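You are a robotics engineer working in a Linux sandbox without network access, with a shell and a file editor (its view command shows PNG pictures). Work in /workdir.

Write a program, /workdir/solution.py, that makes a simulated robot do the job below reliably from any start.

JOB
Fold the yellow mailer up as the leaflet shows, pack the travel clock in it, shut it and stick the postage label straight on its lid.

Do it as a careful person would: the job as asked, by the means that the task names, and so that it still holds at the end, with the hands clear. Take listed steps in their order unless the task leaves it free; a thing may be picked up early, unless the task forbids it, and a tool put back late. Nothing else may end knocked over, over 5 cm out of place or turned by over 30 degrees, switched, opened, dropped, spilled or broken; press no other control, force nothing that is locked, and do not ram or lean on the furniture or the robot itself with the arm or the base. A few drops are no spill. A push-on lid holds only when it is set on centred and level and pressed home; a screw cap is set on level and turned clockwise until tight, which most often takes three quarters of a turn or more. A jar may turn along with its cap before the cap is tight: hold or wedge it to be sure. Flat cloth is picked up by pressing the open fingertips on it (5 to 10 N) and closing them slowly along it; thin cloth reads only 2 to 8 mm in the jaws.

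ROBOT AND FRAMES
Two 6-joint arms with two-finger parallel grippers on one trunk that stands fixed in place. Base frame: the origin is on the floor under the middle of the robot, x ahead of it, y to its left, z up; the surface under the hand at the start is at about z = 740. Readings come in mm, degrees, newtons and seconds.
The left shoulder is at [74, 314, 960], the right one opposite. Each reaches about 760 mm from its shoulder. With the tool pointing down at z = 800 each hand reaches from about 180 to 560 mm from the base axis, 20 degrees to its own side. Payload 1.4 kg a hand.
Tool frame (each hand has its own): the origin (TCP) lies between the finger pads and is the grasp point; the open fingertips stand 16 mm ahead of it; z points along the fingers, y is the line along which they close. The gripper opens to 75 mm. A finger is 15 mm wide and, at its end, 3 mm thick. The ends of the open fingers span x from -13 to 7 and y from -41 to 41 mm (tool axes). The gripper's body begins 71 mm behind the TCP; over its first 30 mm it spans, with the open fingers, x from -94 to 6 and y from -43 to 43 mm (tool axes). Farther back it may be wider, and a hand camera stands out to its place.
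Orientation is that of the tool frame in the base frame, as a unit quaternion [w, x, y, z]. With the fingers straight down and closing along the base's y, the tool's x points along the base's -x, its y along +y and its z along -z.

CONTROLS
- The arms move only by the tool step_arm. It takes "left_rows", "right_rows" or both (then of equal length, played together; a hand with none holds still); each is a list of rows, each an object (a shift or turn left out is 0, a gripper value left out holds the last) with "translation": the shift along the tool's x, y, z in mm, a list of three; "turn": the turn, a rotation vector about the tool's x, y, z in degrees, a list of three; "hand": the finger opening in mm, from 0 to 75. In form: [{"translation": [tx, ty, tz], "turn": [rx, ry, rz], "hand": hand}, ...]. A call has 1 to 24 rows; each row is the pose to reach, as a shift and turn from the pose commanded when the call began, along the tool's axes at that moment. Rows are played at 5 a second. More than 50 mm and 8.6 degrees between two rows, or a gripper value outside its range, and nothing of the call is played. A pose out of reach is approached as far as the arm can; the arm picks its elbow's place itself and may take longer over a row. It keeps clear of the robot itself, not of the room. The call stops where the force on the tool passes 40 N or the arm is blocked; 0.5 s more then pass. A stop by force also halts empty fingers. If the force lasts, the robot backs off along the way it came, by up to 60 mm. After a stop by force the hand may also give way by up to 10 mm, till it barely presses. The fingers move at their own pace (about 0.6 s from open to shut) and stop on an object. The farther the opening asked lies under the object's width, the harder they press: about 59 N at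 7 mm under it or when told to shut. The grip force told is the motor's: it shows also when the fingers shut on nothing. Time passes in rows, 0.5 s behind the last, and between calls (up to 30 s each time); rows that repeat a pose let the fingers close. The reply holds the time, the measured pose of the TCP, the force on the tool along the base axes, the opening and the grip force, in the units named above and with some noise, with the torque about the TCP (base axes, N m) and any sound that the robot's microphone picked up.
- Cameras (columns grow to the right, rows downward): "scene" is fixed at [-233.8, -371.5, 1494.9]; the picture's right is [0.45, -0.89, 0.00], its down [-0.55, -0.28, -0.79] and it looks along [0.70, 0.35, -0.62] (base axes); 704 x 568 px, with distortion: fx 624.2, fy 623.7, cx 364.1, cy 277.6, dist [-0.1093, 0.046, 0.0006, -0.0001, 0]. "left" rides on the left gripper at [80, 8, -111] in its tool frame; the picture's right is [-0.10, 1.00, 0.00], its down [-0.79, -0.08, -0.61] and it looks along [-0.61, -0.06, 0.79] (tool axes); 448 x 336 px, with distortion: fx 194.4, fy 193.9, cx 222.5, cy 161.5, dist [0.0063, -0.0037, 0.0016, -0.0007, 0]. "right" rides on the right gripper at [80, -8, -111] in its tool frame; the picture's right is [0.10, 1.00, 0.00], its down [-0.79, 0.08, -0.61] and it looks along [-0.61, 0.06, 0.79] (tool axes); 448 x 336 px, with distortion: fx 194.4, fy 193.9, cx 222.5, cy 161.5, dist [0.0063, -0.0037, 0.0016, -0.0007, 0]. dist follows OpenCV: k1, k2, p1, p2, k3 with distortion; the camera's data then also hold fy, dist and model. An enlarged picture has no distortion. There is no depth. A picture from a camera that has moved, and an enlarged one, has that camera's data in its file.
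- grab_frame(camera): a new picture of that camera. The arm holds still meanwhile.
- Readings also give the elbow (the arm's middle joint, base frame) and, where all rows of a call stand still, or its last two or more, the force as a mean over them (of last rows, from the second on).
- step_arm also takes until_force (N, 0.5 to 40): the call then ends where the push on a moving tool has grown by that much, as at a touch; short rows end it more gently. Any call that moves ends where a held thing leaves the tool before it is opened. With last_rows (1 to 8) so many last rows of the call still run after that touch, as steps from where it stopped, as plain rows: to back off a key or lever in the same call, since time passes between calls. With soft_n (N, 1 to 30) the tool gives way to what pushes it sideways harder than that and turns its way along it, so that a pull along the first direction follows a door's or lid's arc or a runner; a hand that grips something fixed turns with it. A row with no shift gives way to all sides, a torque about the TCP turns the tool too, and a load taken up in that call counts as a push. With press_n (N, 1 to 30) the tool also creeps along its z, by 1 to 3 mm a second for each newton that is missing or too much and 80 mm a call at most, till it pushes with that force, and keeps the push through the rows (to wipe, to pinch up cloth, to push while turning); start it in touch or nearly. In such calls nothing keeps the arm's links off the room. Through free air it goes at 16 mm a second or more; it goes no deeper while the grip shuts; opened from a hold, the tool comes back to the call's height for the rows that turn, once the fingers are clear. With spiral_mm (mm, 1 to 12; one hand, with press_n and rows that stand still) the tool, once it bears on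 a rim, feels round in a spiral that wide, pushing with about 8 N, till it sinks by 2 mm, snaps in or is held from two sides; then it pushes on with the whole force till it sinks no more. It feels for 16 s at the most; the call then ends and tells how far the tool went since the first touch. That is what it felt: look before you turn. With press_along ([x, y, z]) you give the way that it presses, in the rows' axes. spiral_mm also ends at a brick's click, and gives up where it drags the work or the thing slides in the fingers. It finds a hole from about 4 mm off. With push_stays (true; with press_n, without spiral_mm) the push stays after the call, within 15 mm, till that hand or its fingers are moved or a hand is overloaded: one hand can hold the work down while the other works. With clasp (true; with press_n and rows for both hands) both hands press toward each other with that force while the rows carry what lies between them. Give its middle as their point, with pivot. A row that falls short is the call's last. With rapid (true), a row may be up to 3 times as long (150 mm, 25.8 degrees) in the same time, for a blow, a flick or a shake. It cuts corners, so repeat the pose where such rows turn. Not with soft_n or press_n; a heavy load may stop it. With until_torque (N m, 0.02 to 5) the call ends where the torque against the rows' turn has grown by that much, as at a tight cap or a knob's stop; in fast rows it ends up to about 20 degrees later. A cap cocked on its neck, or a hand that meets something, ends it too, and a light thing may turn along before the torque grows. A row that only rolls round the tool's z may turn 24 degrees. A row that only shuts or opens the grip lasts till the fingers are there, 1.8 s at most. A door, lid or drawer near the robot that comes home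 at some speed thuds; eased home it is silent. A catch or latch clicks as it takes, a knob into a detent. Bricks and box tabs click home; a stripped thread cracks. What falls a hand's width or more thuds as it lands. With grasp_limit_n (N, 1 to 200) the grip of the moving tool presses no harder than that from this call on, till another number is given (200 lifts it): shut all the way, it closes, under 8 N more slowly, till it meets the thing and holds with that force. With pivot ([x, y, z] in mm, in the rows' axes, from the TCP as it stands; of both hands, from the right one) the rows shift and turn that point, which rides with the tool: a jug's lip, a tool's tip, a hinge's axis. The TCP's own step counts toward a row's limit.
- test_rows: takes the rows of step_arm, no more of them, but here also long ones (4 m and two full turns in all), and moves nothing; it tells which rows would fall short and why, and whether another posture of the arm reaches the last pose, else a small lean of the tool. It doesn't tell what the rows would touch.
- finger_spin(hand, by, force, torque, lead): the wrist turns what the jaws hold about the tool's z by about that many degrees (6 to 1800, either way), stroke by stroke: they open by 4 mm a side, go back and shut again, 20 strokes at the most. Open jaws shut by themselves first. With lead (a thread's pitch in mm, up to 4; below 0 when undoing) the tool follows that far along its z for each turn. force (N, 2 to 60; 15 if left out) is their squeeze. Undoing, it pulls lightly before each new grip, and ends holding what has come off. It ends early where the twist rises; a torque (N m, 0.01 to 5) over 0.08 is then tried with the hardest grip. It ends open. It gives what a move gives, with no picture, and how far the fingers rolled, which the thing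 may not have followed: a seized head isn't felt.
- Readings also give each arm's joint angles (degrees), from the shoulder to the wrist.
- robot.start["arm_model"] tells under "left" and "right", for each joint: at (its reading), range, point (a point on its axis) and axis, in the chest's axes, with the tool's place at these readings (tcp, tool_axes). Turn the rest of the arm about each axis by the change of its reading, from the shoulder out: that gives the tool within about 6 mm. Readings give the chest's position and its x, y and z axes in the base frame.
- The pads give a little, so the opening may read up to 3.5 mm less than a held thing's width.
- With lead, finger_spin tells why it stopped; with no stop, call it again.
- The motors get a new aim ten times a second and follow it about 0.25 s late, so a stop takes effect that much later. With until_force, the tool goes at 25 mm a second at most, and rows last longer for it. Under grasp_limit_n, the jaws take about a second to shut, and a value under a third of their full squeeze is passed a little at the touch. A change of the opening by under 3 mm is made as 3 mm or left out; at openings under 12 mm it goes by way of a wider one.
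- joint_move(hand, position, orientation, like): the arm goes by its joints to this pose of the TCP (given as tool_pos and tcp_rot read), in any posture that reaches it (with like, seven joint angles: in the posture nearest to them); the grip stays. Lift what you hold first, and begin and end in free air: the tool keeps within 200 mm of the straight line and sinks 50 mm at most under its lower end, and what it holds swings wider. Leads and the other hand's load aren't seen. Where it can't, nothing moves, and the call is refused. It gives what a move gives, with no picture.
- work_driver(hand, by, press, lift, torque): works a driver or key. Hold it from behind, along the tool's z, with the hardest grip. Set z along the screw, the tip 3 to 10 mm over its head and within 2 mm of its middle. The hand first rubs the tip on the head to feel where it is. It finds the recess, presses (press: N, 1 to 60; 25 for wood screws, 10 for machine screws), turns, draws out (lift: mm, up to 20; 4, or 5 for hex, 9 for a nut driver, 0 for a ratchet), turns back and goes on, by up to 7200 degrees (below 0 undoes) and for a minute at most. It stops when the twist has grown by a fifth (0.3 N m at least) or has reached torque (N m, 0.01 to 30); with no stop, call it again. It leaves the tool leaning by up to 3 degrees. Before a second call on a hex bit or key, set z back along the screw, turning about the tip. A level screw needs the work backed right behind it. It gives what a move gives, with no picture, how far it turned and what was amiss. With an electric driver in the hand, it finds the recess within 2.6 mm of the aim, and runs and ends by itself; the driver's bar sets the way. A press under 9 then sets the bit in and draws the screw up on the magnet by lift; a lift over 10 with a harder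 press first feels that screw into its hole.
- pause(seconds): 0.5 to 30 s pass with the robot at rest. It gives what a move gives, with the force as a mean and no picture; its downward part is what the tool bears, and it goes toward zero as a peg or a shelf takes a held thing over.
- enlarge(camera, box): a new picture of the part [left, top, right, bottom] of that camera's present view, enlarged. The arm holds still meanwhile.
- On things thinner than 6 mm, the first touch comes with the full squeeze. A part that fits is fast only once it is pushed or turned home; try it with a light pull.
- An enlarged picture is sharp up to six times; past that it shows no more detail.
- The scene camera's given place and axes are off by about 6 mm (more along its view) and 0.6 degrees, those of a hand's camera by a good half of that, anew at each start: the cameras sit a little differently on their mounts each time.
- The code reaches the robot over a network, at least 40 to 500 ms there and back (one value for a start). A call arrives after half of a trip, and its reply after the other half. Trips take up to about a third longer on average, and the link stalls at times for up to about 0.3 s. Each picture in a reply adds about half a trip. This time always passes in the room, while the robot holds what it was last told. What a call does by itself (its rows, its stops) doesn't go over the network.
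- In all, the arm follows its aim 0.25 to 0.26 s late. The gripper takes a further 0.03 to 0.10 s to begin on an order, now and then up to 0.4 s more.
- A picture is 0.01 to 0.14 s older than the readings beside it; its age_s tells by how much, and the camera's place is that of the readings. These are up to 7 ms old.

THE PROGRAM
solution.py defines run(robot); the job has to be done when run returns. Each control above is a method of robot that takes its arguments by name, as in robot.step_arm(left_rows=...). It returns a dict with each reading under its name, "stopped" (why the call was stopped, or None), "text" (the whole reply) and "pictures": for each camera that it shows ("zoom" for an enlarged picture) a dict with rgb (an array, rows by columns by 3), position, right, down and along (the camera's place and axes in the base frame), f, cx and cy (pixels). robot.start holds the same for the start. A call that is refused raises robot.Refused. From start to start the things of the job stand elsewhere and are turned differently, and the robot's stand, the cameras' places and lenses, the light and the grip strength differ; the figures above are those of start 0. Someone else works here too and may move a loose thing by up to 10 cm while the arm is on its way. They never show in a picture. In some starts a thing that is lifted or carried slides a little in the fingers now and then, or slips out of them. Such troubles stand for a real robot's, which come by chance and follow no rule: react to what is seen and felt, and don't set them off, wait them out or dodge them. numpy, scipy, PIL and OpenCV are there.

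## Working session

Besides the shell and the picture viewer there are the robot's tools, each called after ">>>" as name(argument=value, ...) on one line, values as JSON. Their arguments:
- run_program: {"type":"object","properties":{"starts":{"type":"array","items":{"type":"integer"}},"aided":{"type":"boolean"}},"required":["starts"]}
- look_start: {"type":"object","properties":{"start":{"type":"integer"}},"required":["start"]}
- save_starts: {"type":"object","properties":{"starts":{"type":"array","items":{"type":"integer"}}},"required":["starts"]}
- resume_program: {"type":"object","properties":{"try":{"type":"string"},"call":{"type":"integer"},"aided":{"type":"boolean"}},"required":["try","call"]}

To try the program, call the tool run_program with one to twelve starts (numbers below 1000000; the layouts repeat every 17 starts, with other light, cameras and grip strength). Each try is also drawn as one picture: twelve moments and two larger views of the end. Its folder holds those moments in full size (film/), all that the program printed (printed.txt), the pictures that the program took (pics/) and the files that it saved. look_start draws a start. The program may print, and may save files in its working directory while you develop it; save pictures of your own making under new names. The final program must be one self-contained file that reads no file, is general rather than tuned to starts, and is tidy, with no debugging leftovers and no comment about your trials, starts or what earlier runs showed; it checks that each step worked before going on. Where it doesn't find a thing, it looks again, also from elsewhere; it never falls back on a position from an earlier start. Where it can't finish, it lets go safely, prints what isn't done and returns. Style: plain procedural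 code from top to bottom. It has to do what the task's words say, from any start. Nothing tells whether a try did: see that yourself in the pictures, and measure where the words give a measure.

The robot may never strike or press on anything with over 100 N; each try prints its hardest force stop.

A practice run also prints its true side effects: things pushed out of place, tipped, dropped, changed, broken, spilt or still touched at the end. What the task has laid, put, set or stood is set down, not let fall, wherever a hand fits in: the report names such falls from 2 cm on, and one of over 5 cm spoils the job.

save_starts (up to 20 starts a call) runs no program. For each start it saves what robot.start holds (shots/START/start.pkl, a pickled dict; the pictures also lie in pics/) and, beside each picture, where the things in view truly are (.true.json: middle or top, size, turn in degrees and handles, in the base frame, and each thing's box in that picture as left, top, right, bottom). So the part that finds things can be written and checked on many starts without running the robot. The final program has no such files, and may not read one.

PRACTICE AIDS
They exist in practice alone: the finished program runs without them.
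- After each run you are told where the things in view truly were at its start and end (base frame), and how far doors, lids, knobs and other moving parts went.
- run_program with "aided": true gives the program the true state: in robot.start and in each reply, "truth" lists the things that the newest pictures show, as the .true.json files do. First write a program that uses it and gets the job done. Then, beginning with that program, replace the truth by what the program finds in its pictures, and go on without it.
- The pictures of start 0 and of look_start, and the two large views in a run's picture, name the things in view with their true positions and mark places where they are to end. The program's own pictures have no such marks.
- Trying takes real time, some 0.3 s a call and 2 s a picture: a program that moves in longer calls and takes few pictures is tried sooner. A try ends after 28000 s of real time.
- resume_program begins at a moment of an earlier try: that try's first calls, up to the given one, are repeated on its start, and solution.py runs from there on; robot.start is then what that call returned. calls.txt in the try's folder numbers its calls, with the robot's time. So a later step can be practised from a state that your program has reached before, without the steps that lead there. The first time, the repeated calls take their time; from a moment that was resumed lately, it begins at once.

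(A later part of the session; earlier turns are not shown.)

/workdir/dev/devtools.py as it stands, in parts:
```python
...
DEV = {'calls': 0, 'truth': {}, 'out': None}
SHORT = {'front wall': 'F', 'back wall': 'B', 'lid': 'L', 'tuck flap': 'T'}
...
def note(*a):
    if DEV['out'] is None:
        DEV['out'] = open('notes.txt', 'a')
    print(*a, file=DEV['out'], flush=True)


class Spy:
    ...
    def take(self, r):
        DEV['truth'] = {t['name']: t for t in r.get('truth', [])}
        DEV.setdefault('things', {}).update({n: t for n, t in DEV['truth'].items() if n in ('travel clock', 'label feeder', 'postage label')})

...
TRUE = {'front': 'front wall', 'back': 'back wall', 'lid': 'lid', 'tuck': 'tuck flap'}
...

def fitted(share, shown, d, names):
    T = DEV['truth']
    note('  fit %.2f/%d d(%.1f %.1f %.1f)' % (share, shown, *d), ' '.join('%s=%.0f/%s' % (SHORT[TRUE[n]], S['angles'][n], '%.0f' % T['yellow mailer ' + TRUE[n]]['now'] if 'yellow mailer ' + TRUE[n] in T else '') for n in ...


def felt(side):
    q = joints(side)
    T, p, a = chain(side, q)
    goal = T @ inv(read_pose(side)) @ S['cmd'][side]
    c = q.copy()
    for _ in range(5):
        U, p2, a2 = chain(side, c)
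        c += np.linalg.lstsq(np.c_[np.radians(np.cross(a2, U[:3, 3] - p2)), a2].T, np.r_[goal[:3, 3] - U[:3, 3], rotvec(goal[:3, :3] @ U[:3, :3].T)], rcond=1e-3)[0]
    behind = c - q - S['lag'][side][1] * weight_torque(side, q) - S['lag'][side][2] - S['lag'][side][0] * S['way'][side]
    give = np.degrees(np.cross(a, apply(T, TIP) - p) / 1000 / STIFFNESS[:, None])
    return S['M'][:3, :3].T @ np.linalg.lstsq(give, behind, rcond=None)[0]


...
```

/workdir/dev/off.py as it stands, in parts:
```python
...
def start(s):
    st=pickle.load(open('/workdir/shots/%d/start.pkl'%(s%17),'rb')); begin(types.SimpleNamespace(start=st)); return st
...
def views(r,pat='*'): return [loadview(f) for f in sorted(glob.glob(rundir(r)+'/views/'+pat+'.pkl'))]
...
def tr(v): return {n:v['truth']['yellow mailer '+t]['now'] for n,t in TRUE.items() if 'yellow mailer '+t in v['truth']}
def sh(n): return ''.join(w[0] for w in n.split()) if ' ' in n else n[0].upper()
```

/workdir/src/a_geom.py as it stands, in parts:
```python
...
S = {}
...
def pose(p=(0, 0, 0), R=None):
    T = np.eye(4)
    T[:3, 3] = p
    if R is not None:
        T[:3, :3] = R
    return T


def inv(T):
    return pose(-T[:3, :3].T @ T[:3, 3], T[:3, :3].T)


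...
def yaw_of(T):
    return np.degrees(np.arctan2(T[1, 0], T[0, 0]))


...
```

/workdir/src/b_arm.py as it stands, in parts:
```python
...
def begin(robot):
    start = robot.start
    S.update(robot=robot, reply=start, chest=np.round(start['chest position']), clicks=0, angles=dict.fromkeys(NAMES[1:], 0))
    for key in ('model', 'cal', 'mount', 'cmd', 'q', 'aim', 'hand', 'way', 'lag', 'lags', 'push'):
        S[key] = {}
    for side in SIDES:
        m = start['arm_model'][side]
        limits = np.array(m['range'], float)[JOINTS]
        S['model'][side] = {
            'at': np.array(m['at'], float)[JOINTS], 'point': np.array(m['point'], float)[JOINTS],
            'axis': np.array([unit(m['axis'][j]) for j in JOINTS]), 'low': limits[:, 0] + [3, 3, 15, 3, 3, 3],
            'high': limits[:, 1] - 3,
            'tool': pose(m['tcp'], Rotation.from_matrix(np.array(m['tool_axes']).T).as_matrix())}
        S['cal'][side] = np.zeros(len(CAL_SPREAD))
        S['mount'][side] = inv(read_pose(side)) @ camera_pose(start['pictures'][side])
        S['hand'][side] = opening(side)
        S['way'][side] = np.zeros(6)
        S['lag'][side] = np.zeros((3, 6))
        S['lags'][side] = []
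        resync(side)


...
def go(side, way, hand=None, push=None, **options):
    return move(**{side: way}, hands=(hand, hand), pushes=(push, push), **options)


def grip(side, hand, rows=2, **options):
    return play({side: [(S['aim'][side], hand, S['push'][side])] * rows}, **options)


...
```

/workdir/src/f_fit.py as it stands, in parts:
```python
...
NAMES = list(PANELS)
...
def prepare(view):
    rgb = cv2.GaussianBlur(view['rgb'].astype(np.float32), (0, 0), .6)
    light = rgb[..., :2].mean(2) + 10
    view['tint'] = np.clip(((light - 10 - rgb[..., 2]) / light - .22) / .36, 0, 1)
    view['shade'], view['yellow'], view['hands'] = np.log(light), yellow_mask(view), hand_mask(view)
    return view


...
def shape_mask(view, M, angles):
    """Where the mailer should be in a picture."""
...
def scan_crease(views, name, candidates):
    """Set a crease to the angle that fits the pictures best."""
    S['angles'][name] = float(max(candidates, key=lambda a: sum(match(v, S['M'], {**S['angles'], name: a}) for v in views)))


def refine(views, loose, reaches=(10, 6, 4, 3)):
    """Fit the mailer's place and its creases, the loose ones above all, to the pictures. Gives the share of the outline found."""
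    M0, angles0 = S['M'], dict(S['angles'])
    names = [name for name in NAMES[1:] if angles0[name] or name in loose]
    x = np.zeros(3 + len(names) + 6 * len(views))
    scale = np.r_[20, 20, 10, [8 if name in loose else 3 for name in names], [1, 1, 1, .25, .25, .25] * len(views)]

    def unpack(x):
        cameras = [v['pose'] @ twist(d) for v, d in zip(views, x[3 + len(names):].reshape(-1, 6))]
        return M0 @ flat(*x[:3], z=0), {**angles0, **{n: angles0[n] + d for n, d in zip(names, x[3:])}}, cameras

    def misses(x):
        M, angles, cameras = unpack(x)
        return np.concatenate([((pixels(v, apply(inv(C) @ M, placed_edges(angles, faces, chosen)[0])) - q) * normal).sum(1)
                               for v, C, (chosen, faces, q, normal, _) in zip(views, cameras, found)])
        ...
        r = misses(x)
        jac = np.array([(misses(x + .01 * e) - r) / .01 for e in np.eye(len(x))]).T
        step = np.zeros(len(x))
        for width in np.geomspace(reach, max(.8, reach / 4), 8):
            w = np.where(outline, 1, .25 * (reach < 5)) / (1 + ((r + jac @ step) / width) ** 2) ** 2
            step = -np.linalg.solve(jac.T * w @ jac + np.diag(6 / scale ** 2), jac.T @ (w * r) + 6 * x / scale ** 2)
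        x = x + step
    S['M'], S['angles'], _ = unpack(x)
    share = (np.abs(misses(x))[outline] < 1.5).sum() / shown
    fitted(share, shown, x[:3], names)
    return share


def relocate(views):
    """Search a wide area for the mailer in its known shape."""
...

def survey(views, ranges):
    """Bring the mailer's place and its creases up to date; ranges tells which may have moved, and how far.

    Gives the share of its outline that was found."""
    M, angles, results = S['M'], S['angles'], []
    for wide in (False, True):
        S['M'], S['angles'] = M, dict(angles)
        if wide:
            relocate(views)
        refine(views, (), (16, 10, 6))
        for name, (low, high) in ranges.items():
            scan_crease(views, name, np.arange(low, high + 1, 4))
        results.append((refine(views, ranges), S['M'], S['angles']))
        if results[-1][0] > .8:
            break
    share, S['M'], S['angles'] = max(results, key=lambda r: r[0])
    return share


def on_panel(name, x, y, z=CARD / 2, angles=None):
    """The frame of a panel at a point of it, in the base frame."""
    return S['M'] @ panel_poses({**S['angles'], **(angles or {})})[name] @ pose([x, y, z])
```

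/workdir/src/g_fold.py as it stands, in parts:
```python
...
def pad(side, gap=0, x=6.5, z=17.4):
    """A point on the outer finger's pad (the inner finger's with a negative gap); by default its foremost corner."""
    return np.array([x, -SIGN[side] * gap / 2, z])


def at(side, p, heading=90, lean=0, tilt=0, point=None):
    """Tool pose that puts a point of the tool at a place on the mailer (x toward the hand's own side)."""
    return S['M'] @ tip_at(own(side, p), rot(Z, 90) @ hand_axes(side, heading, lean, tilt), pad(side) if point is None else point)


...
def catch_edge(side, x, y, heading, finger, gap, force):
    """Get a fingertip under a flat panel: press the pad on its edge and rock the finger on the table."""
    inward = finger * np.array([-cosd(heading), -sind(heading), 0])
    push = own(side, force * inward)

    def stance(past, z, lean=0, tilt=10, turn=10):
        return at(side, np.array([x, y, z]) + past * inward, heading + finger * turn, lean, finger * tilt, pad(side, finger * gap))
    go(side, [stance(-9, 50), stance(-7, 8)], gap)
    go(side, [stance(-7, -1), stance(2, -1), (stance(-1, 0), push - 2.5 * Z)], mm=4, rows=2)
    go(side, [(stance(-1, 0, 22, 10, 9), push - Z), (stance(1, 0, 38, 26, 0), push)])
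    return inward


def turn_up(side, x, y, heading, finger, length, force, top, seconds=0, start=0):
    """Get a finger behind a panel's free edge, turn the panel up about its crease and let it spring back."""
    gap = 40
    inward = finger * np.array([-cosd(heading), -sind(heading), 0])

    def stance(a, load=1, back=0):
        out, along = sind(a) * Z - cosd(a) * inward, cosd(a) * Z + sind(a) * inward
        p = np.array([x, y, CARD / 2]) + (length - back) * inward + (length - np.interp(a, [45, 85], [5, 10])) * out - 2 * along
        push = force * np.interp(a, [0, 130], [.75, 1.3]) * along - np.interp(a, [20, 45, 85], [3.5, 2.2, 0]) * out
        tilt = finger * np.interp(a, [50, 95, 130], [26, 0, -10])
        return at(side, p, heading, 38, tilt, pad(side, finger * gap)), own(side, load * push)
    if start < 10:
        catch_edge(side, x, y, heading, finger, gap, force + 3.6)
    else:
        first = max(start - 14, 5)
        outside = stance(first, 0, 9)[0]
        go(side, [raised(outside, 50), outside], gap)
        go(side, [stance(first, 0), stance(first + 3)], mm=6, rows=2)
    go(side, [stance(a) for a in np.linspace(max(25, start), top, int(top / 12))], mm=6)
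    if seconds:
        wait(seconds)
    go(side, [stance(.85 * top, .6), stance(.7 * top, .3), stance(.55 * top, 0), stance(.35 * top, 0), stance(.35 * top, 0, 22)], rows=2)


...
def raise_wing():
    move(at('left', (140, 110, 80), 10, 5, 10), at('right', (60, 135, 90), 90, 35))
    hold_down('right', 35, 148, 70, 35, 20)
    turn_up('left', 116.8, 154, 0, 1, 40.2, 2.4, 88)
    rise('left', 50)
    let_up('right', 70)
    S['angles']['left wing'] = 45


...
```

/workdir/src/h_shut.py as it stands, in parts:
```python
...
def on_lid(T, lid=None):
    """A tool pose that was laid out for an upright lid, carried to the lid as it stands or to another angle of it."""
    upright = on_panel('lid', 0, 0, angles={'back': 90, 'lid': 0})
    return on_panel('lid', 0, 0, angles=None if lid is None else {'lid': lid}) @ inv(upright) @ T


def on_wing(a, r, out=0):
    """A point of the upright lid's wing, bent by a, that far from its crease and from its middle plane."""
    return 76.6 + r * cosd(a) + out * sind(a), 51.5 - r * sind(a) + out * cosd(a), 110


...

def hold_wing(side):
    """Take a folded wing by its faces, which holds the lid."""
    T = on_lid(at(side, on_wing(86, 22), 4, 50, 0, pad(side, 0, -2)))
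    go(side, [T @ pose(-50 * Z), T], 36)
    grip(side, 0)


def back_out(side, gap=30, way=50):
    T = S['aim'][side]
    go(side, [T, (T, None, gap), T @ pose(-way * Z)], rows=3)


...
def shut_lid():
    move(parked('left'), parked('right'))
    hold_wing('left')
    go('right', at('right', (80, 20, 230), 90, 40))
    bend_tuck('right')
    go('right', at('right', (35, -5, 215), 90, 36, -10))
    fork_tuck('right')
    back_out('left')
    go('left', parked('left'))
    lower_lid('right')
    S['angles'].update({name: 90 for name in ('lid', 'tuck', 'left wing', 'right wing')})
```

```bash
cd /workdir && python3 - <<'E'
p='src/g_fold.py'; s=open(p).read()
old=s[s.index("    go(side, [stance(-9, 50), stance(-7, 8)], gap)"):s.index("def turn_up(")]
new='''    go(side, [stance(-11, 50), stance(-10, 8)], gap)
    go(side, [(stance(past, 0), share * push - 2.5 * Z) for past, share in ((-10, 0), (2, .4), (-1, 1))], mm=4, rows=3)
    go(side, [(stance(-1, 0, 22, 10, 9), push - 1.5 * Z), (stance(1, 0, 38, 26, 0), push)], rows=4)


'''
s=s.replace(old,new)
s=s.replace("turn_up('left', 116.8, 154,","turn_up('left', 116.8, 156,")
open(p,'w').write(s)
p='src/h_shut.py'; s=open(p).read()
old=s[s.index("def hold_wing("):s.index("def back_out(")]
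new='''def wing_handle(side, a):
    return on_lid(at(side, on_wing(a, 25), 90 - a, 58, 0, pad(side, 0, -2)))


def hold_wing(side):
    """Take a folded wing by its faces, which holds the lid, and keep it a little open to clear the tuck flap."""
    go(side, [wing_handle(side, 80) @ pose(-50 * Z), wing_handle(side, 80)], 36)
    grip(side, 0)
    go(side, wing_handle(side, 76))


'''
s=s.replace(old,new).replace("    back_out('left')\n","    go('left', wing_handle('left', 92), rows=3)\n    back_out('left')\n")
open(p,'w').write(s)
p='src/f_fit.py'; s=open(p).read()
old=s[s.index("def survey("):s.index("def on_panel(")]
new='''def stray_share(views):
    """The share of the mailer's yellow that lies outside its fitted shape."""
    stray, whole = 0, 1
    for view in views:
        shape = shape_mask(view, S['M'], S['angles'])
        parts = cv2.connectedComponents(np.uint8(view['yellow'] & (view['hands'] == 0)))[1]
        mailer = (parts > 0) & np.isin(parts, parts[shape > 0])
        stray += (mailer & (cv2.dilate(shape, np.ones((7, 7))) == 0)).sum()
        whole += mailer.sum()
    return stray / whole


def survey(views, ranges, shapes=()):
    """Bring the mailer's place and its creases up to date, and tell how well they fit the pictures (1 at best).

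    ranges tells which creases may have moved and how far; shapes are tried where the expected one does not fit."""
    M, shapes, results = S['M'], [S['angles'], *shapes], []
    for wide, angles in [(wide, angles) for wide in (False, True) for angles in shapes]:
        S['M'], S['angles'] = M, dict(angles)
        if wide:
            relocate(views)
        refine(views, (), (16, 10, 6))
        for name, (low, high) in ranges.items():
            scan_crease(views, name, np.arange(low, high + 1, 4))
        results.append((refine(views, ranges) - 3 * stray_share(views), S['M'], S['angles']))
        fitted(results[-1][0], stray_share(views), inv(M) @ S['M'])
        if results[-1][0] > .85:
            break
    score, S['M'], S['angles'] = max(results, key=lambda r: r[0])
    return score


'''
s=s.replace(old,new)
s=s.replace("if angles0[name] or name in loose]","if (angles0[name] or name in loose) and name not in S['locked']]")
s=s.replace('''    share = (np.abs(misses(x))[outline] < 1.5).sum() / shown
    fitted(share, shown, x[:3], names)
    return share
''','''    return (np.abs(misses(x))[outline] < 1.5).sum() / shown
''')
open(p,'w').write(s)
p='src/b_arm.py'; s=open(p).read()
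s=s.replace("clicks=0, angles","clicks=0, locked=set(),\n             angles")
open(p,'w').write(s)
p='dev/devtools.py'; s=open(p).read()
old=s[s.index("def fitted("):s.index("def felt(")]
new='''def fitted(score, stray, D):
    T = DEV.get('seen', {}); last = DEV.setdefault('fit', {}); out = []
    for n, a in S['angles'].items():
        t = T.get('yellow mailer ' + TRUE[n], {}).get('now')
        if abs(a - last.get(n, 0)) > 4 or t is not None and abs(t - a) > 6 and n not in S['locked']:
            last[n] = a; out.append('%s=%.0f/%s' % (SHORT[TRUE[n]], a, '' if t is None else round(t)))
    note('  fit %.2f s%.3f d(%.0f %.0f %.1f)' % (score, stray, *D[:2, 3], yaw_of(D)), *out)


'''
s=s.replace(old,new).replace("        DEV.setdefault('things', {})","        DEV.setdefault('seen', {}).update(DEV['truth'])\n        DEV.setdefault('things', {})")
open(p,'w').write(s)
p='dev/off.py'; s=open(p).read()
import re
s=re.sub(r"def fitted\(.*\n","def fitted(score,stray,D): print('  fit %.2f s%.3f'%(score,stray),D[:2,3].round(),{sh(n):round(a) for n,a in S['angles'].items() if a and n not in S['locked']})\n",s)
open(p,'w').write(s)
E
cat > /tmp/v1.py <<'E'
import sys; sys.path.insert(0,'/workdir/dev')
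from off import *
start(8)
V={v['n']:v for v in views('69_8')}
ns=[int(l.split()[-1]) for l in open('/workdir/runs/069_start8/notes.txt') if l.startswith('== inspect')]
walls=[n for n in NAMES[1:] if n.split()[-1] not in ('lid','tuck','wing')]
for n in ns:
    vs=[prepare(V[n-1]),prepare(V[n])]; S['M']=V[n]['M']; S['angles']=dict(V[n]['angles']); t=time.time()
    if n>270: S['locked']=set(walls); S['angles'].update(dict.fromkeys(walls,90))
    if n<330: fitted=lambda s,st,D:print(n,'%.2f s%.3f'%(s,st),end='; '); survey(vs,{})
    else:
        fitted=lambda s,st,D:print('\n',n,'%.2f s%.3f'%(s,st),S['M'][:2,3],S['angles']['lid'],S['angles']['tuck'],end='')
        survey(vs,{'lid':(-8,92),'tuck':(0,100)},[{**S['angles'],'lid':a,'tuck':40} for a in (45,5)]); print(tr(V[n]).get('lid'),V[n]['truth']['yellow mailer']['centre'],time.time()-t)
E
python3 /tmp/v1.py
```

```text
  fit 0.97 s0.000 [ 1. -1.] {'lw': 45}
  fit 0.92 s0.001 [3. 1.] {'F': 17, 'B': 29, 'lw': 45}
  fit 0.88 s0.000 [-0. -0.] {'F': 16, 'B': 87, 'lw': 45}
  fit 0.92 s0.000 [-1.  1.] {'F': 80, 'B': 81, 'L': 4, 'lw': 43}
  fit 0.95 s0.000 [1. 0.] {'F': 78, 'B': 74, 'L': 3, 'lfe': 83, 'lbe': 83, 'lw': 2}
  fit 0.93 s0.000 [-1. -0.] {'F': 77, 'B': 73, 'L': 3, 'lfe': 83, 'lbe': 84, 'lw': 0, 'rfe': 83, 'rbe': 83}
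  fit 0.96 s0.000 [0. 0.] {'F': 77, 'B': 73, 'L': 3, 'lfe': 82, 'lbe': 84, 'lw': 0, 'ro': 41, 'rt': 3, 'ri': 3, 'rfe': 84, 'rbe': 84, 'rw': -1}
  fit 0.97 s0.000 [-5.  2.] {'F': 90, 'B': 88, 'L': 4, 'lfe': 82, 'lbe': 84, 'lw': -4, 'ro': 94, 'rt': 90, 'ri': 90, 'rfe': 90, 'rbe': 90, 'rw': 0}
  fit 0.92 s0.001 [-0. -1.] {'F': 91, 'B': 88, 'L': 4, 'lo': 41, 'lt': 4, 'li': 3, 'lfe': 83, 'lbe': 84, 'lw': -6, 'ro': 95, 'rt': 90, 'ri': 90, 'rfe': 90, 'rbe': 90, 'rw': 1}
  fit 0.94 s0.001 [6. 2.] {'F': 90, 'B': 89, 'L': 4, 'lo': 91, 'lt': 90, 'li': 90, 'lfe': 90, 'lbe': 90, 'lw': -5, 'ro': 94, 'rt': 90, 'ri': 90, 'rfe': 90, 'rbe': 90, 'rw': 2}
  fit 0.94 s0.002 [ 1. -2.] {'L': 2, 'lw': -6, 'rw': 2}
  fit 0.93 s0.003 [0. 4.] {'L': 4, 'lw': 83, 'rw': 3}
  fit 0.97 s0.000 [1. 2.] {'L': 5, 'lw': 80, 'rw': 83}
  fit -1.51 s0.550 [ 28. -39.] {'L': 88, 'T': 84, 'lw': 90, 'rw': 90}
  fit -0.14 s0.122 [14. 17.] {'L': 36, 'T': 100, 'lw': 90, 'rw': 90}
  fit 0.46 s0.000 [11. 59.] {'L': 49, 'T': 39, 'lw': 90, 'rw': 90}
  fit 0.96 s0.000 [11. 64.] {'L': 50, 'T': 37, 'lw': 90, 'rw': 90}
None [446.0, 40.0, 741.0] 6.2641777992248535
  fit -1.14 s0.435 [-25.  18.] {'L': 71, 'T': 84, 'lw': 90, 'rw': 90}
  fit -1.22 s0.436 [-14.  18.] {'L': 52, 'T': 100, 'lw': 90, 'rw': 90}
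  fit -1.21 s0.443 [-6. 21.] {'L': 56, 'T': 16, 'lw': 90, 'rw': 90}
  fit -0.79 s0.330 [-25. 139.] {'L': 91, 'T': 69, 'lw': 90, 'rw': 90}
  fit -0.73 s0.312 [-62. 145.] {'L': 47, 'T': 60, 'lw': 90, 'rw': 90}
  fit -0.77 s0.330 [-21. 143.] {'L': 91, 'T': 64, 'lw': 90, 'rw': 89}
50.0 [489.0, 86.0, 741.0] 11.53446078300476
  fit -1.31 s0.502 [44.  9.] {'L': 92, 'T': 88, 'lw': 90, 'rw': 90}
  fit -1.33 s0.500 [39.  3.] {'L': 54, 'T': 96, 'lw': 90, 'rw': 90}
  fit -1.21 s0.421 [28. 14.] {'L': 51, 'T': 26, 'lw': 90, 'rw': 90}
  fit 0.89 s0.016 [  1. 101.] {'L': 52, 'T': 42, 'lw': 90, 'rw': 90}
51.4 [591.0, 85.0, 741.0] 6.060994863510132
  fit -1.70 s0.601 [21. 48.] {'L': 92, 'T': 88, 'lw': 90, 'rw': 90}
  fit -1.43 s0.569 [33. 55.] {'L': 83, 'T': 68, 'lw': 90, 'rw': 90}
  fit -1.70 s0.601 [21. 47.] {'L': 88, 'T': 29, 'lw': 90, 'rw': 90}
  fit 0.90 s0.014 [150. -31.] {'L': 49, 'T': 42, 'lw': 90, 'rw': 90}
50.0 [617.0, 111.0, 741.0] 6.213514804840088
  fit -1.38 s0.499 [-5. 21.] {'L': 89, 'T': 4, 'lw': 90, 'rw': 90}
  fit -1.45 s0.521 [-7. 23.] {'L': 85, 'T': 47, 'lw': 90, 'rw': 90}
  fit -1.26 s0.444 [ 1. 11.] {'L': 79, 'T': 59, 'lw': 90, 'rw': 90}
  fit 0.61 s0.050 [  1. -53.] {'L': 91, 'T': 92, 'lw': 90, 'rw': 90}
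  fit 0.92 s0.000 [  1. -54.] {'L': 44, 'T': 40, 'lw': 90, 'rw': 90}
None [649.0, 151.0, 741.0] 8.703575849533081
```

```bash
cd /workdir && wc -l src/*.py dev/*.py && cat mk dry nt show && cat src/a_geom.py src/b_arm.py
```

```text
   105 src/a_geom.py
   245 src/b_arm.py
    63 src/c_vis.py
   134 src/d_blank.py
   123 src/e_cal.py
   205 src/f_fit.py
   344 src/g_fold.py
   111 src/h_shut.py
   222 src/i_things.py
   128 src/j_main.py
    98 dev/base.py
    20 dev/c2.py
     9 dev/c3.py
    29 dev/c4.py
   261 dev/devtools.py
    33 dev/e1.py
     1 dev/f.py
    22 dev/kin.py
    29 dev/lay.py
    16 dev/m.py
    30 dev/m2.py
    27 dev/m3.py
    18 dev/m4.py
    36 dev/off.py
    19 dev/rect.py
     5 dev/t.py
    15 dev/util.py
    42 dev/vis0.py
    16 dev/x.py
  2406 total
#!/bin/bash
cd /workdir; cat src/[a-y]_*.py dev/devtools.py dev/${1:-x}.py > solution.py; python3 -c "import solution"; date
#!/usr/bin/env python3
"""./dry [x]: play dev/x.py's motions without a robot and print reach and clearance warnings."""
import sys,os,glob,traceback
os.chdir('/tmp')
for f in sorted(glob.glob('/workdir/src/[a-y]_*.py'))+['/workdir/dev/devtools.py','/workdir/dev/%s.py'%(sys.argv[1:] or ['x'])[0]]: exec(compile(open(f).read(),f,'exec'))
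note=print; DRY=1
def play(paths,**o):
    n=max(map(len,paths.values())); DEV['rows']=DEV.get('rows',0)+n+4
    for i in range(n):
        g={s:p[min(i,len(p)-1)] for s,p in paths.items()}
        for s in g:
            command(s,g[s][0],g[s][2])
            if g[s][1] is not None: S['hand'][s]=g[s][1]
        planned(g)
        DEV.setdefault('rec',[]).append(([n for f in traceback.extract_stack() if f.name not in ('play','move','go','<module>','g','grip') for n in (f.name,f.lineno)],{s:(inv(S['M'])@g[s][0],S['hand'][s],S['M'][:3,:3].T@g[s][2]) for s in g}))
    for s in paths: S['aim'][s],_,S['push'][s]=paths[s][-1]
    w=warnings()
    if DEV.get('quiet'): w=' '.join(x for x in w.split() if ':' not in x or float(x.split('=')[1])<DEV['quiet'])
    if w: print(' '.join('%s:%d'%(f.name,f.lineno) for f in traceback.extract_stack() if f.name not in ('play','move','go','<module>','g','grip','run','achieve')),w)
    return True
felt=lambda s:np.zeros(3)
tool=lambda s:S['aim'][s]
opening=lambda s:S['hand'][s]
for n in ('look','prepare','zoom','shot','checkpoint','wait','learn_lag','scan_crease','survey'): globals()[n]=lambda *a,**k:None
refine=survey=clock_packed=holds_clock=lambda *a,**k:1
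spot_clock=lambda v:DEV.get('clock',flat(450,380,12))
spot_label=lambda v:DEV.get('label',flat(484,-257,-108,815))
fit_label=lambda v,L,*a:L
_seat=seat_tab
def seat_tab(s): _seat(s); S['clicks']+=1
import types
run(types.SimpleNamespace(start={},Refused=ValueError))
print('seconds',DEV.get('rows',0)/5)
#!/bin/bash
cd /workdir; d=$(ls -d runs/* | tail -1); [ -n "$1" ] && d=$(ls -d runs/$(printf %03d $1)_start${2:-*} | head -1); echo $d; date; cat $d/notes.txt | cut -c1-200; tail -5 $d/printed.txt
#!/usr/bin/env python3
import sys; sys.path.insert(0,'/workdir/dev')
from off import *
a=sys.argv[1:]+[None]*5
V=views(a[0],'*'+(a[1] or '').replace('all',''))
if a[2]: 
    lo,hi=map(int,a[2].split('-')); V=[v for v in V if lo<=v['n']<=hi]
cols=int(a[3] or 3); w=int(a[4] or 448)
ims=[]
for v in V:
    im=cv2.resize(v['rgb'],(w,w*3//4),interpolation=cv2.INTER_AREA if v['rgb'].shape[1]>w else cv2.INTER_CUBIC)
    if v['name']!='scene': im=im[::-1,::-1].copy()
    cv2.putText(im,'%d %s'%(v['n'],v['name']),(3,14),0,.5,(255,0,0),1); ims.append(im)
save(montage(ims,cols,w,w*3//4))
import re

import cv2
import numpy as np
from scipy.ndimage import map_coordinates
from scipy.optimize import least_squares
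from scipy.spatial.transform import Rotation

SIDES = ('left', 'right')
SIGN = {'left': -1, 'right': 1}
OTHER = {'left': 'right', 'right': 'left'}
X, Y, Z = np.eye(3)
TABLE = 740.0
TIP = np.array([0.0, 0.0, 16.0])
S = {}


class Failed(Exception):
    """A step of the job could not be done."""


# ---------------------------------------------------------------- geometry

def unit(v):
    v = np.asarray(v, float)
    return v / np.linalg.norm(v)


def cosd(a):
    return np.cos(np.radians(a))


def sind(a):
    return np.sin(np.radians(a))


def rot(axis, degrees):
    return cv2.Rodrigues(unit(axis) * np.radians(degrees))[0]


def rotvec(R):
    """Rotation vector in degrees."""
    return np.degrees(Rotation.from_matrix(R).as_rotvec())


def pose(p=(0, 0, 0), R=None):
    T = np.eye(4)
    T[:3, 3] = p
    if R is not None:
        T[:3, :3] = R
    return T


def inv(T):
    return pose(-T[:3, :3].T @ T[:3, 3], T[:3, :3].T)


def apply(T, points):
    return np.asarray(points, float) @ T[:3, :3].T + T[:3, 3]


def twist(d):
    """Pose from a shift (mm) and a rotation vector (degrees)."""
    return pose(d[:3], cv2.Rodrigues(np.radians(np.asarray(d[3:6], float)))[0])


def untwist(T):
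    return np.r_[T[:3, 3], rotvec(T[:3, :3])]


def about(point, axis, degrees):
    R = rot(axis, degrees)
    return pose(np.asarray(point, float) - R @ np.asarray(point, float), R)


def flat(x, y, yaw, z=TABLE):
    return pose([x, y, z], rot(Z, yaw))


def yaw_of(T):
    return np.degrees(np.arctan2(T[1, 0], T[0, 0]))


def wrap(angle, period=360):
    return (angle + period / 2) % period - period / 2


def axes(z, x=None, y=None):
    """Tool orientation from its z axis and the rough direction of its x or y axis."""
    z = unit(z)
    x = np.cross(y, z) if x is None else np.asarray(x, float)
    x = unit(x - z * np.dot(x, z))
    return np.stack([x, np.cross(z, x), z], 1)


def tip_at(p, R, point=TIP):
    """Tool pose that puts a point of the tool at p."""
    return pose(np.asarray(p, float) - R @ np.asarray(point, float), R)


def between(A, B, t):
    R = A[:3, :3] @ cv2.Rodrigues(np.radians(t * rotvec(A[:3, :3].T @ B[:3, :3])))[0]
    return tip_at((1 - t) * apply(A, TIP) + t * apply(B, TIP), R)


# ---------------------------------------------------------------- arms

JOINTS = [0, 1, 3, 4, 5, 6]
STIFFNESS = np.array([80, 80, 80, 10, 10, 10.])
# The soft wrist joints trail the others, so they are commanded ahead by this share of a row.
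WRIST_LEAD = np.array([0, 0, 0, .44, .44, .44])
# An arm's calibration: joint offsets, base pose, camera mount, sag per N m, link stretch.
CAL_SPREAD = np.r_[1.3, 2, 2, 3, 2, 3, 8, 5, 4, .4, .5, .4, 3.5, 3, 3.5, .3, .4, .3, .1, .15, .8, .4, .7, .7]


def chain(side, q, stretch=(0, 0)):
    """Tool pose, joint points and joint axes of the nominal arm."""
    m = S['model'][side]
    T, points, directions = pose(S['chest']), [], []
    for k in range(6):
        if k in (2, 3):
            T = T @ pose(stretch[k - 2] * unit(m['point'][k] - m['point'][k - 1]))
        points.append(apply(T, m['point'][k]))
        directions.append(T[:3, :3] @ m['axis'][k])
        T = T @ about(m['point'][k], m['axis'][k], q[k] - m['at'][k])
    return T @ m['tool'], np.array(points), np.array(directions)


def weight_torque(side, q):
    """Rough torque of the arm's own weight on each joint."""
    T, p, a = chain(side, q)
    centres = np.array([p[0], (p[1] + p[2]) / 2, (p[2] + p[3]) / 2, p[4], p[5], apply(T, [-44, 0, -85])])
    weights = np.array([0, 1.47, .98, .47, .4, .7]) * 9.81e-3
    levers = [weights[k:] @ (centres[k:] - p[k]) for k in range(6)]
    return np.array([r[0] * a[k, 1] - r[1] * a[k, 0] for k, r in enumerate(levers)])


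def true_chain(side, q, cal, torque):
    T, p, a = chain(side, q + cal[:6] + np.r_[0, cal[18:22], 0] * torque, cal[22:24])
    shoulder = pose(p[0])
    B = shoulder @ twist(cal[6:12]) @ inv(shoulder)
    return B @ T, apply(B, p), a @ B[:3, :3].T


def solve(side, goal, q):
    """Joint readings at which the tool truly stands at the goal, and how far it falls short."""
    m = S['model'][side]
    q = np.array(q, float)
    for _ in range(25):
        T, p, a = true_chain(side, q, S['cal'][side], weight_torque(side, q))
        tip = apply(T, TIP)
        miss = np.r_[apply(goal, TIP) - tip, rotvec(goal[:3, :3] @ T[:3, :3].T)]
        jac = np.c_[np.radians(np.cross(a, tip - p)), a].T
        for _ in range(2):
            step = np.linalg.solve(jac.T @ jac + 1e-3 * np.eye(6), jac.T @ miss)
            jac = jac * ~(((q <= m['low']) & (step < 0)) | ((q >= m['high']) & (step > 0)))
        step *= min(1, 15 / max(np.abs(step).max(), 1e-9))
        q, before = np.clip(q + step, m['low'], m['high']), q
        if np.abs(q - before).max() < .05:
            break
    return q, np.linalg.norm(miss)


def joints(side):
    return np.array(S['reply'][side + '_joint angles'], float)[JOINTS]


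def read_pose(side):
    w, x, y, z = S['reply'][side + '_tcp_rot']
    return pose(S['reply'][side + '_tool_pos'], Rotation.from_quat([x, y, z, w]).as_matrix())


def reading(side):
    """The arm's joint angles, their loads, and what the read pose has beyond these rounded angles."""
    q = joints(side)
    return q, weight_torque(side, q), inv(chain(side, q)[0]) @ read_pose(side)


def tool(side, read=None, cal=None):
    """Where the tool truly is, by the readings and the calibration."""
    q, torque, fine = read or reading(side)
    return true_chain(side, q, S['cal'][side] if cal is None else cal, torque)[0] @ fine


def opening(side):
    return S['reply'][side + '_opening']


def resync(side):
    S['cmd'][side] = read_pose(side)
    S['q'][side] = joints(side)
    S['aim'][side] = tool(side)
    S['push'][side] = np.zeros(3)


def begin(robot):
    start = robot.start
    S.update(robot=robot, reply=start, chest=np.round(start['chest position']), clicks=0, locked=set(),
             angles=dict.fromkeys(NAMES[1:], 0))
    for key in ('model', 'cal', 'mount', 'cmd', 'q', 'aim', 'hand', 'way', 'lag', 'lags', 'push'):
        S[key] = {}
    for side in SIDES:
        m = start['arm_model'][side]
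        limits = np.array(m['range'], float)[JOINTS]
        S['model'][side] = {
            'at': np.array(m['at'], float)[JOINTS], 'point': np.array(m['point'], float)[JOINTS],
            'axis': np.array([unit(m['axis'][j]) for j in JOINTS]), 'low': limits[:, 0] + [3, 3, 15, 3, 3, 3],
            'high': limits[:, 1] - 3,
            'tool': pose(m['tcp'], Rotation.from_matrix(np.array(m['tool_axes']).T).as_matrix())}
        S['cal'][side] = np.zeros(len(CAL_SPREAD))
        S['mount'][side] = inv(read_pose(side)) @ camera_pose(start['pictures'][side])
        S['hand'][side] = opening(side)
        S['way'][side] = np.zeros(6)
        S['lag'][side] = np.zeros((3, 6))
        S['lags'][side] = []
        resync(side)


def command(side, goal, push):
    """The joint angles to command so that the soft arm comes to rest at the goal, its fingertips pushing with that force."""
    q = solve(side, goal, S['q'][side])[0]
    S['way'][side] = np.clip(S['way'][side] + (q - S['q'][side]) / .15, -1, 1)
    S['q'][side] = q
    friction, sag, bias = S['lag'][side]
    T, p, a = chain(side, q)
    strain = np.degrees(np.cross(a, apply(T, TIP) - p) @ push / 1000 / STIFFNESS)
    return q + friction * S['way'][side] + sag * weight_torque(side, q) + bias + strain


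def learn_lag(side):
    """With the arm at rest in free air, update its joints' friction and sag."""
    q = joints(side)
    T, p, a = chain(side, q)
    now, cmd = read_pose(side), S['cmd'][side]
    jac = np.c_[np.radians(np.cross(a, now[:3, 3] - p)), a].T
    behind = np.linalg.solve(jac, np.r_[cmd[:3, 3] - now[:3, 3], rotvec(cmd[:3, :3] @ now[:3, :3].T)])
    S['lags'][side].append((behind, S['way'][side].copy(), weight_torque(side, q)))
    behind, way, torque = map(np.array, zip(*S['lags'][side]))
    for k in range(6):
        A = np.r_[np.c_[way[:, k], torque[:, k], np.ones(len(way))], np.diag([.7, .5, 1.])]
        S['lag'][side][:, k] = np.linalg.lstsq(A, np.r_[np.clip(behind[:, k], -2.5, 2.5), .15, 0, 0], rcond=None)[0]


def play(paths, carrying=False, **options):
    """Play paths (side: list of (true pose, opening, push)) together. False if the robot stopped early."""
    goals = [{side: path[min(i, len(path) - 1)] for side, path in paths.items()} for i in range(max(map(len, paths.values())))]
    angles, steps, last = [], [], dict(S['cmd'])
    for goal in goals:
        angles.append({side: command(side, goal[side][0], goal[side][2]) for side in paths})
        planned(goal)
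    for goal, q, later in zip(goals, angles, angles[1:] + angles[-1:]):
        cmds = {side: chain(side, q[side] + WRIST_LEAD * (later[side] - q[side]))[0] for side in paths}
        moves = [untwist(inv(last[side]) @ cmds[side]) for side in paths]
        parts = 1 + int(max(max(np.linalg.norm(d[:3]) / 47, np.linalg.norm(d[3:]) / 8.3) for d in moves))
        for k in range(1, parts + 1):
            steps.append({side: (between(last[side], cmds[side], k / parts), goal[side][1]) for side in paths})
        last.update(cmds)
    for side in paths:
        S['aim'][side], _, S['push'][side] = paths[side][-1]
    while steps:
        batch = steps[:24 if len(steps) <= 24 else 20]
        rows = {side + '_rows': [] for side in paths}
        for side in paths:
            for step in batch:
                d, hand = untwist(inv(S['cmd'][side]) @ step[side][0]), step[side][1]
                row = {'translation': d[:3].tolist(), 'turn': d[3:].tolist()}
                if hand is not None:
                    row['hand'] = S['hand'][side] = float(np.clip(hand, 0, 75))
                rows[side + '_rows'].append(row)
        S['reply'] = S['robot'].step_arm(**rows, **options)
        S['clicks'] += 'click' in S['reply']['text']
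        for side in paths:
            S['cmd'][side] = batch[-1][side][0]
        heard()
        parted = re.search(r'row (\d+) \((\w+) hand\): the held thing left', S['reply']['stopped'] or '')
        if parted and not carrying:
            S['cmd'].update({side: read_pose(side) for side in paths})
            batch = batch[:min(int(parted[1]), len(steps) - 1)]
        elif S['reply']['stopped'] or 'out of reach' in S['reply']['text']:
            note('STOPPED', S['reply']['stopped'], S['reply']['text'].partition('as the arm can: ')[2].split('\n')[0])
            for side in paths:
                resync(side)
            return False
        steps = steps[len(batch):]
    return True


def move(left=None, right=None, hands=(None, None), pushes=(None, None), mm=35, rows=1, hold=0, **options):
    """Move either or both tools through a pose or a list of poses, at most mm a row and at least rows a leg.

    A pose in a list may be a tuple (pose, push) or (pose, push, opening). Pushes are in the mailer's axes."""
    ways = {}
    for side, way, hand, push in zip(SIDES, (left, right), hands, pushes):
        if way is not None:
            ways[side] = [(S['aim'][side], S['push'][side], None)]
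            for stop in way if isinstance(way, list) else [way]:
                T, force, gap = (stop + (hand,))[:3] if isinstance(stop, tuple) else (stop, push, hand)
                ways[side].append((T, np.zeros(3) if force is None else S['M'][:3, :3] @ force, gap))
    paths = {side: [] for side in ways}
    for i in range(1, max(map(len, ways.values()))):
        legs = {side: (way[min(i - 1, len(way) - 1)], way[min(i, len(way) - 1)]) for side, way in ways.items()}
        count = max(rows, 1 + int(max(max(np.linalg.norm(apply(b[0], TIP) - apply(a[0], TIP)) / (mm + .01),
                                          np.linalg.norm(untwist(inv(a[0]) @ b[0])[3:]) / 7.6) for a, b in legs.values())))
        for side, (a, b) in legs.items():
            paths[side] += [(between(a[0], b[0], t), b[2], a[1] + t * (b[1] - a[1])) for t in np.arange(1, count + 1) / count]
    return play({side: path + path[-1:] * hold for side, path in paths.items()}, **options)


def go(side, way, hand=None, push=None, **options):
    return move(**{side: way}, hands=(hand, hand), pushes=(push, push), **options)


def grip(side, hand, rows=2, **options):
    return play({side: [(S['aim'][side], hand, S['push'][side])] * rows}, **options)


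def wait(seconds):
    S['reply'] = S['robot'].pause(seconds=seconds)
    heard()


def hand_axes(side, heading, lean=0, tilt=0, roll=0):
    """Fingers down, leaning toward a heading (degrees inward from straight ahead), the camera behind them.

    A tilt turns the pad of the outer finger upward."""
    R = rot(Z, SIGN[side] * heading) @ rot(X, SIGN[side] * tilt) @ rot(Y, -lean) @ axes(-Z, x=-X)
    return R @ rot(Z, -SIGN[side] * roll)


def hand_parts(gap):
    """The hand's shape in the tool frame, as the corners of convex parts."""
    def block(xs, ys, zs):
        return [(x, y, z) for x in xs for y in ys for z in zs]
    sections = [(16.5, -3, 2), (-20, -37, 9), (-38, -53, 17), (-52, -90, 27), (-66, -90, 27)]
    parts = [block((-92, 8), (-45, 45), (-66, -86)), block((-70, -18), (-26, 26), (-86, -200)),
             block((-18, 105), (-20, 20), (-104, -138))]
    for s in (-1, 1):
        parts += [[p for z, x, y in sections[k:k + 2] for p in block((x, 7.5), (s * gap / 2, s * (gap / 2 + y)), (z,))] for k in range(4)]
    return np.array(parts, float)


def wrist_points(side, T, gap=0):
    """Where the wrist would be with the tool at T; None if that is out of reach or the hand would meet the trunk."""
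    q, short = solve(side, T, [SIGN[side] * 35, 50, 70, 60, 90, 0])
    corners = apply(T, hand_parts(gap).reshape(-1, 3))
    if short > 1 or ((corners[:, 0] < 170) & (corners[:, 2] < 855)).any():
        return None
    return np.r_[chain(side, q)[1][3:], apply(T, [[-44, 0, -70], [50, 0, -120]])]
```

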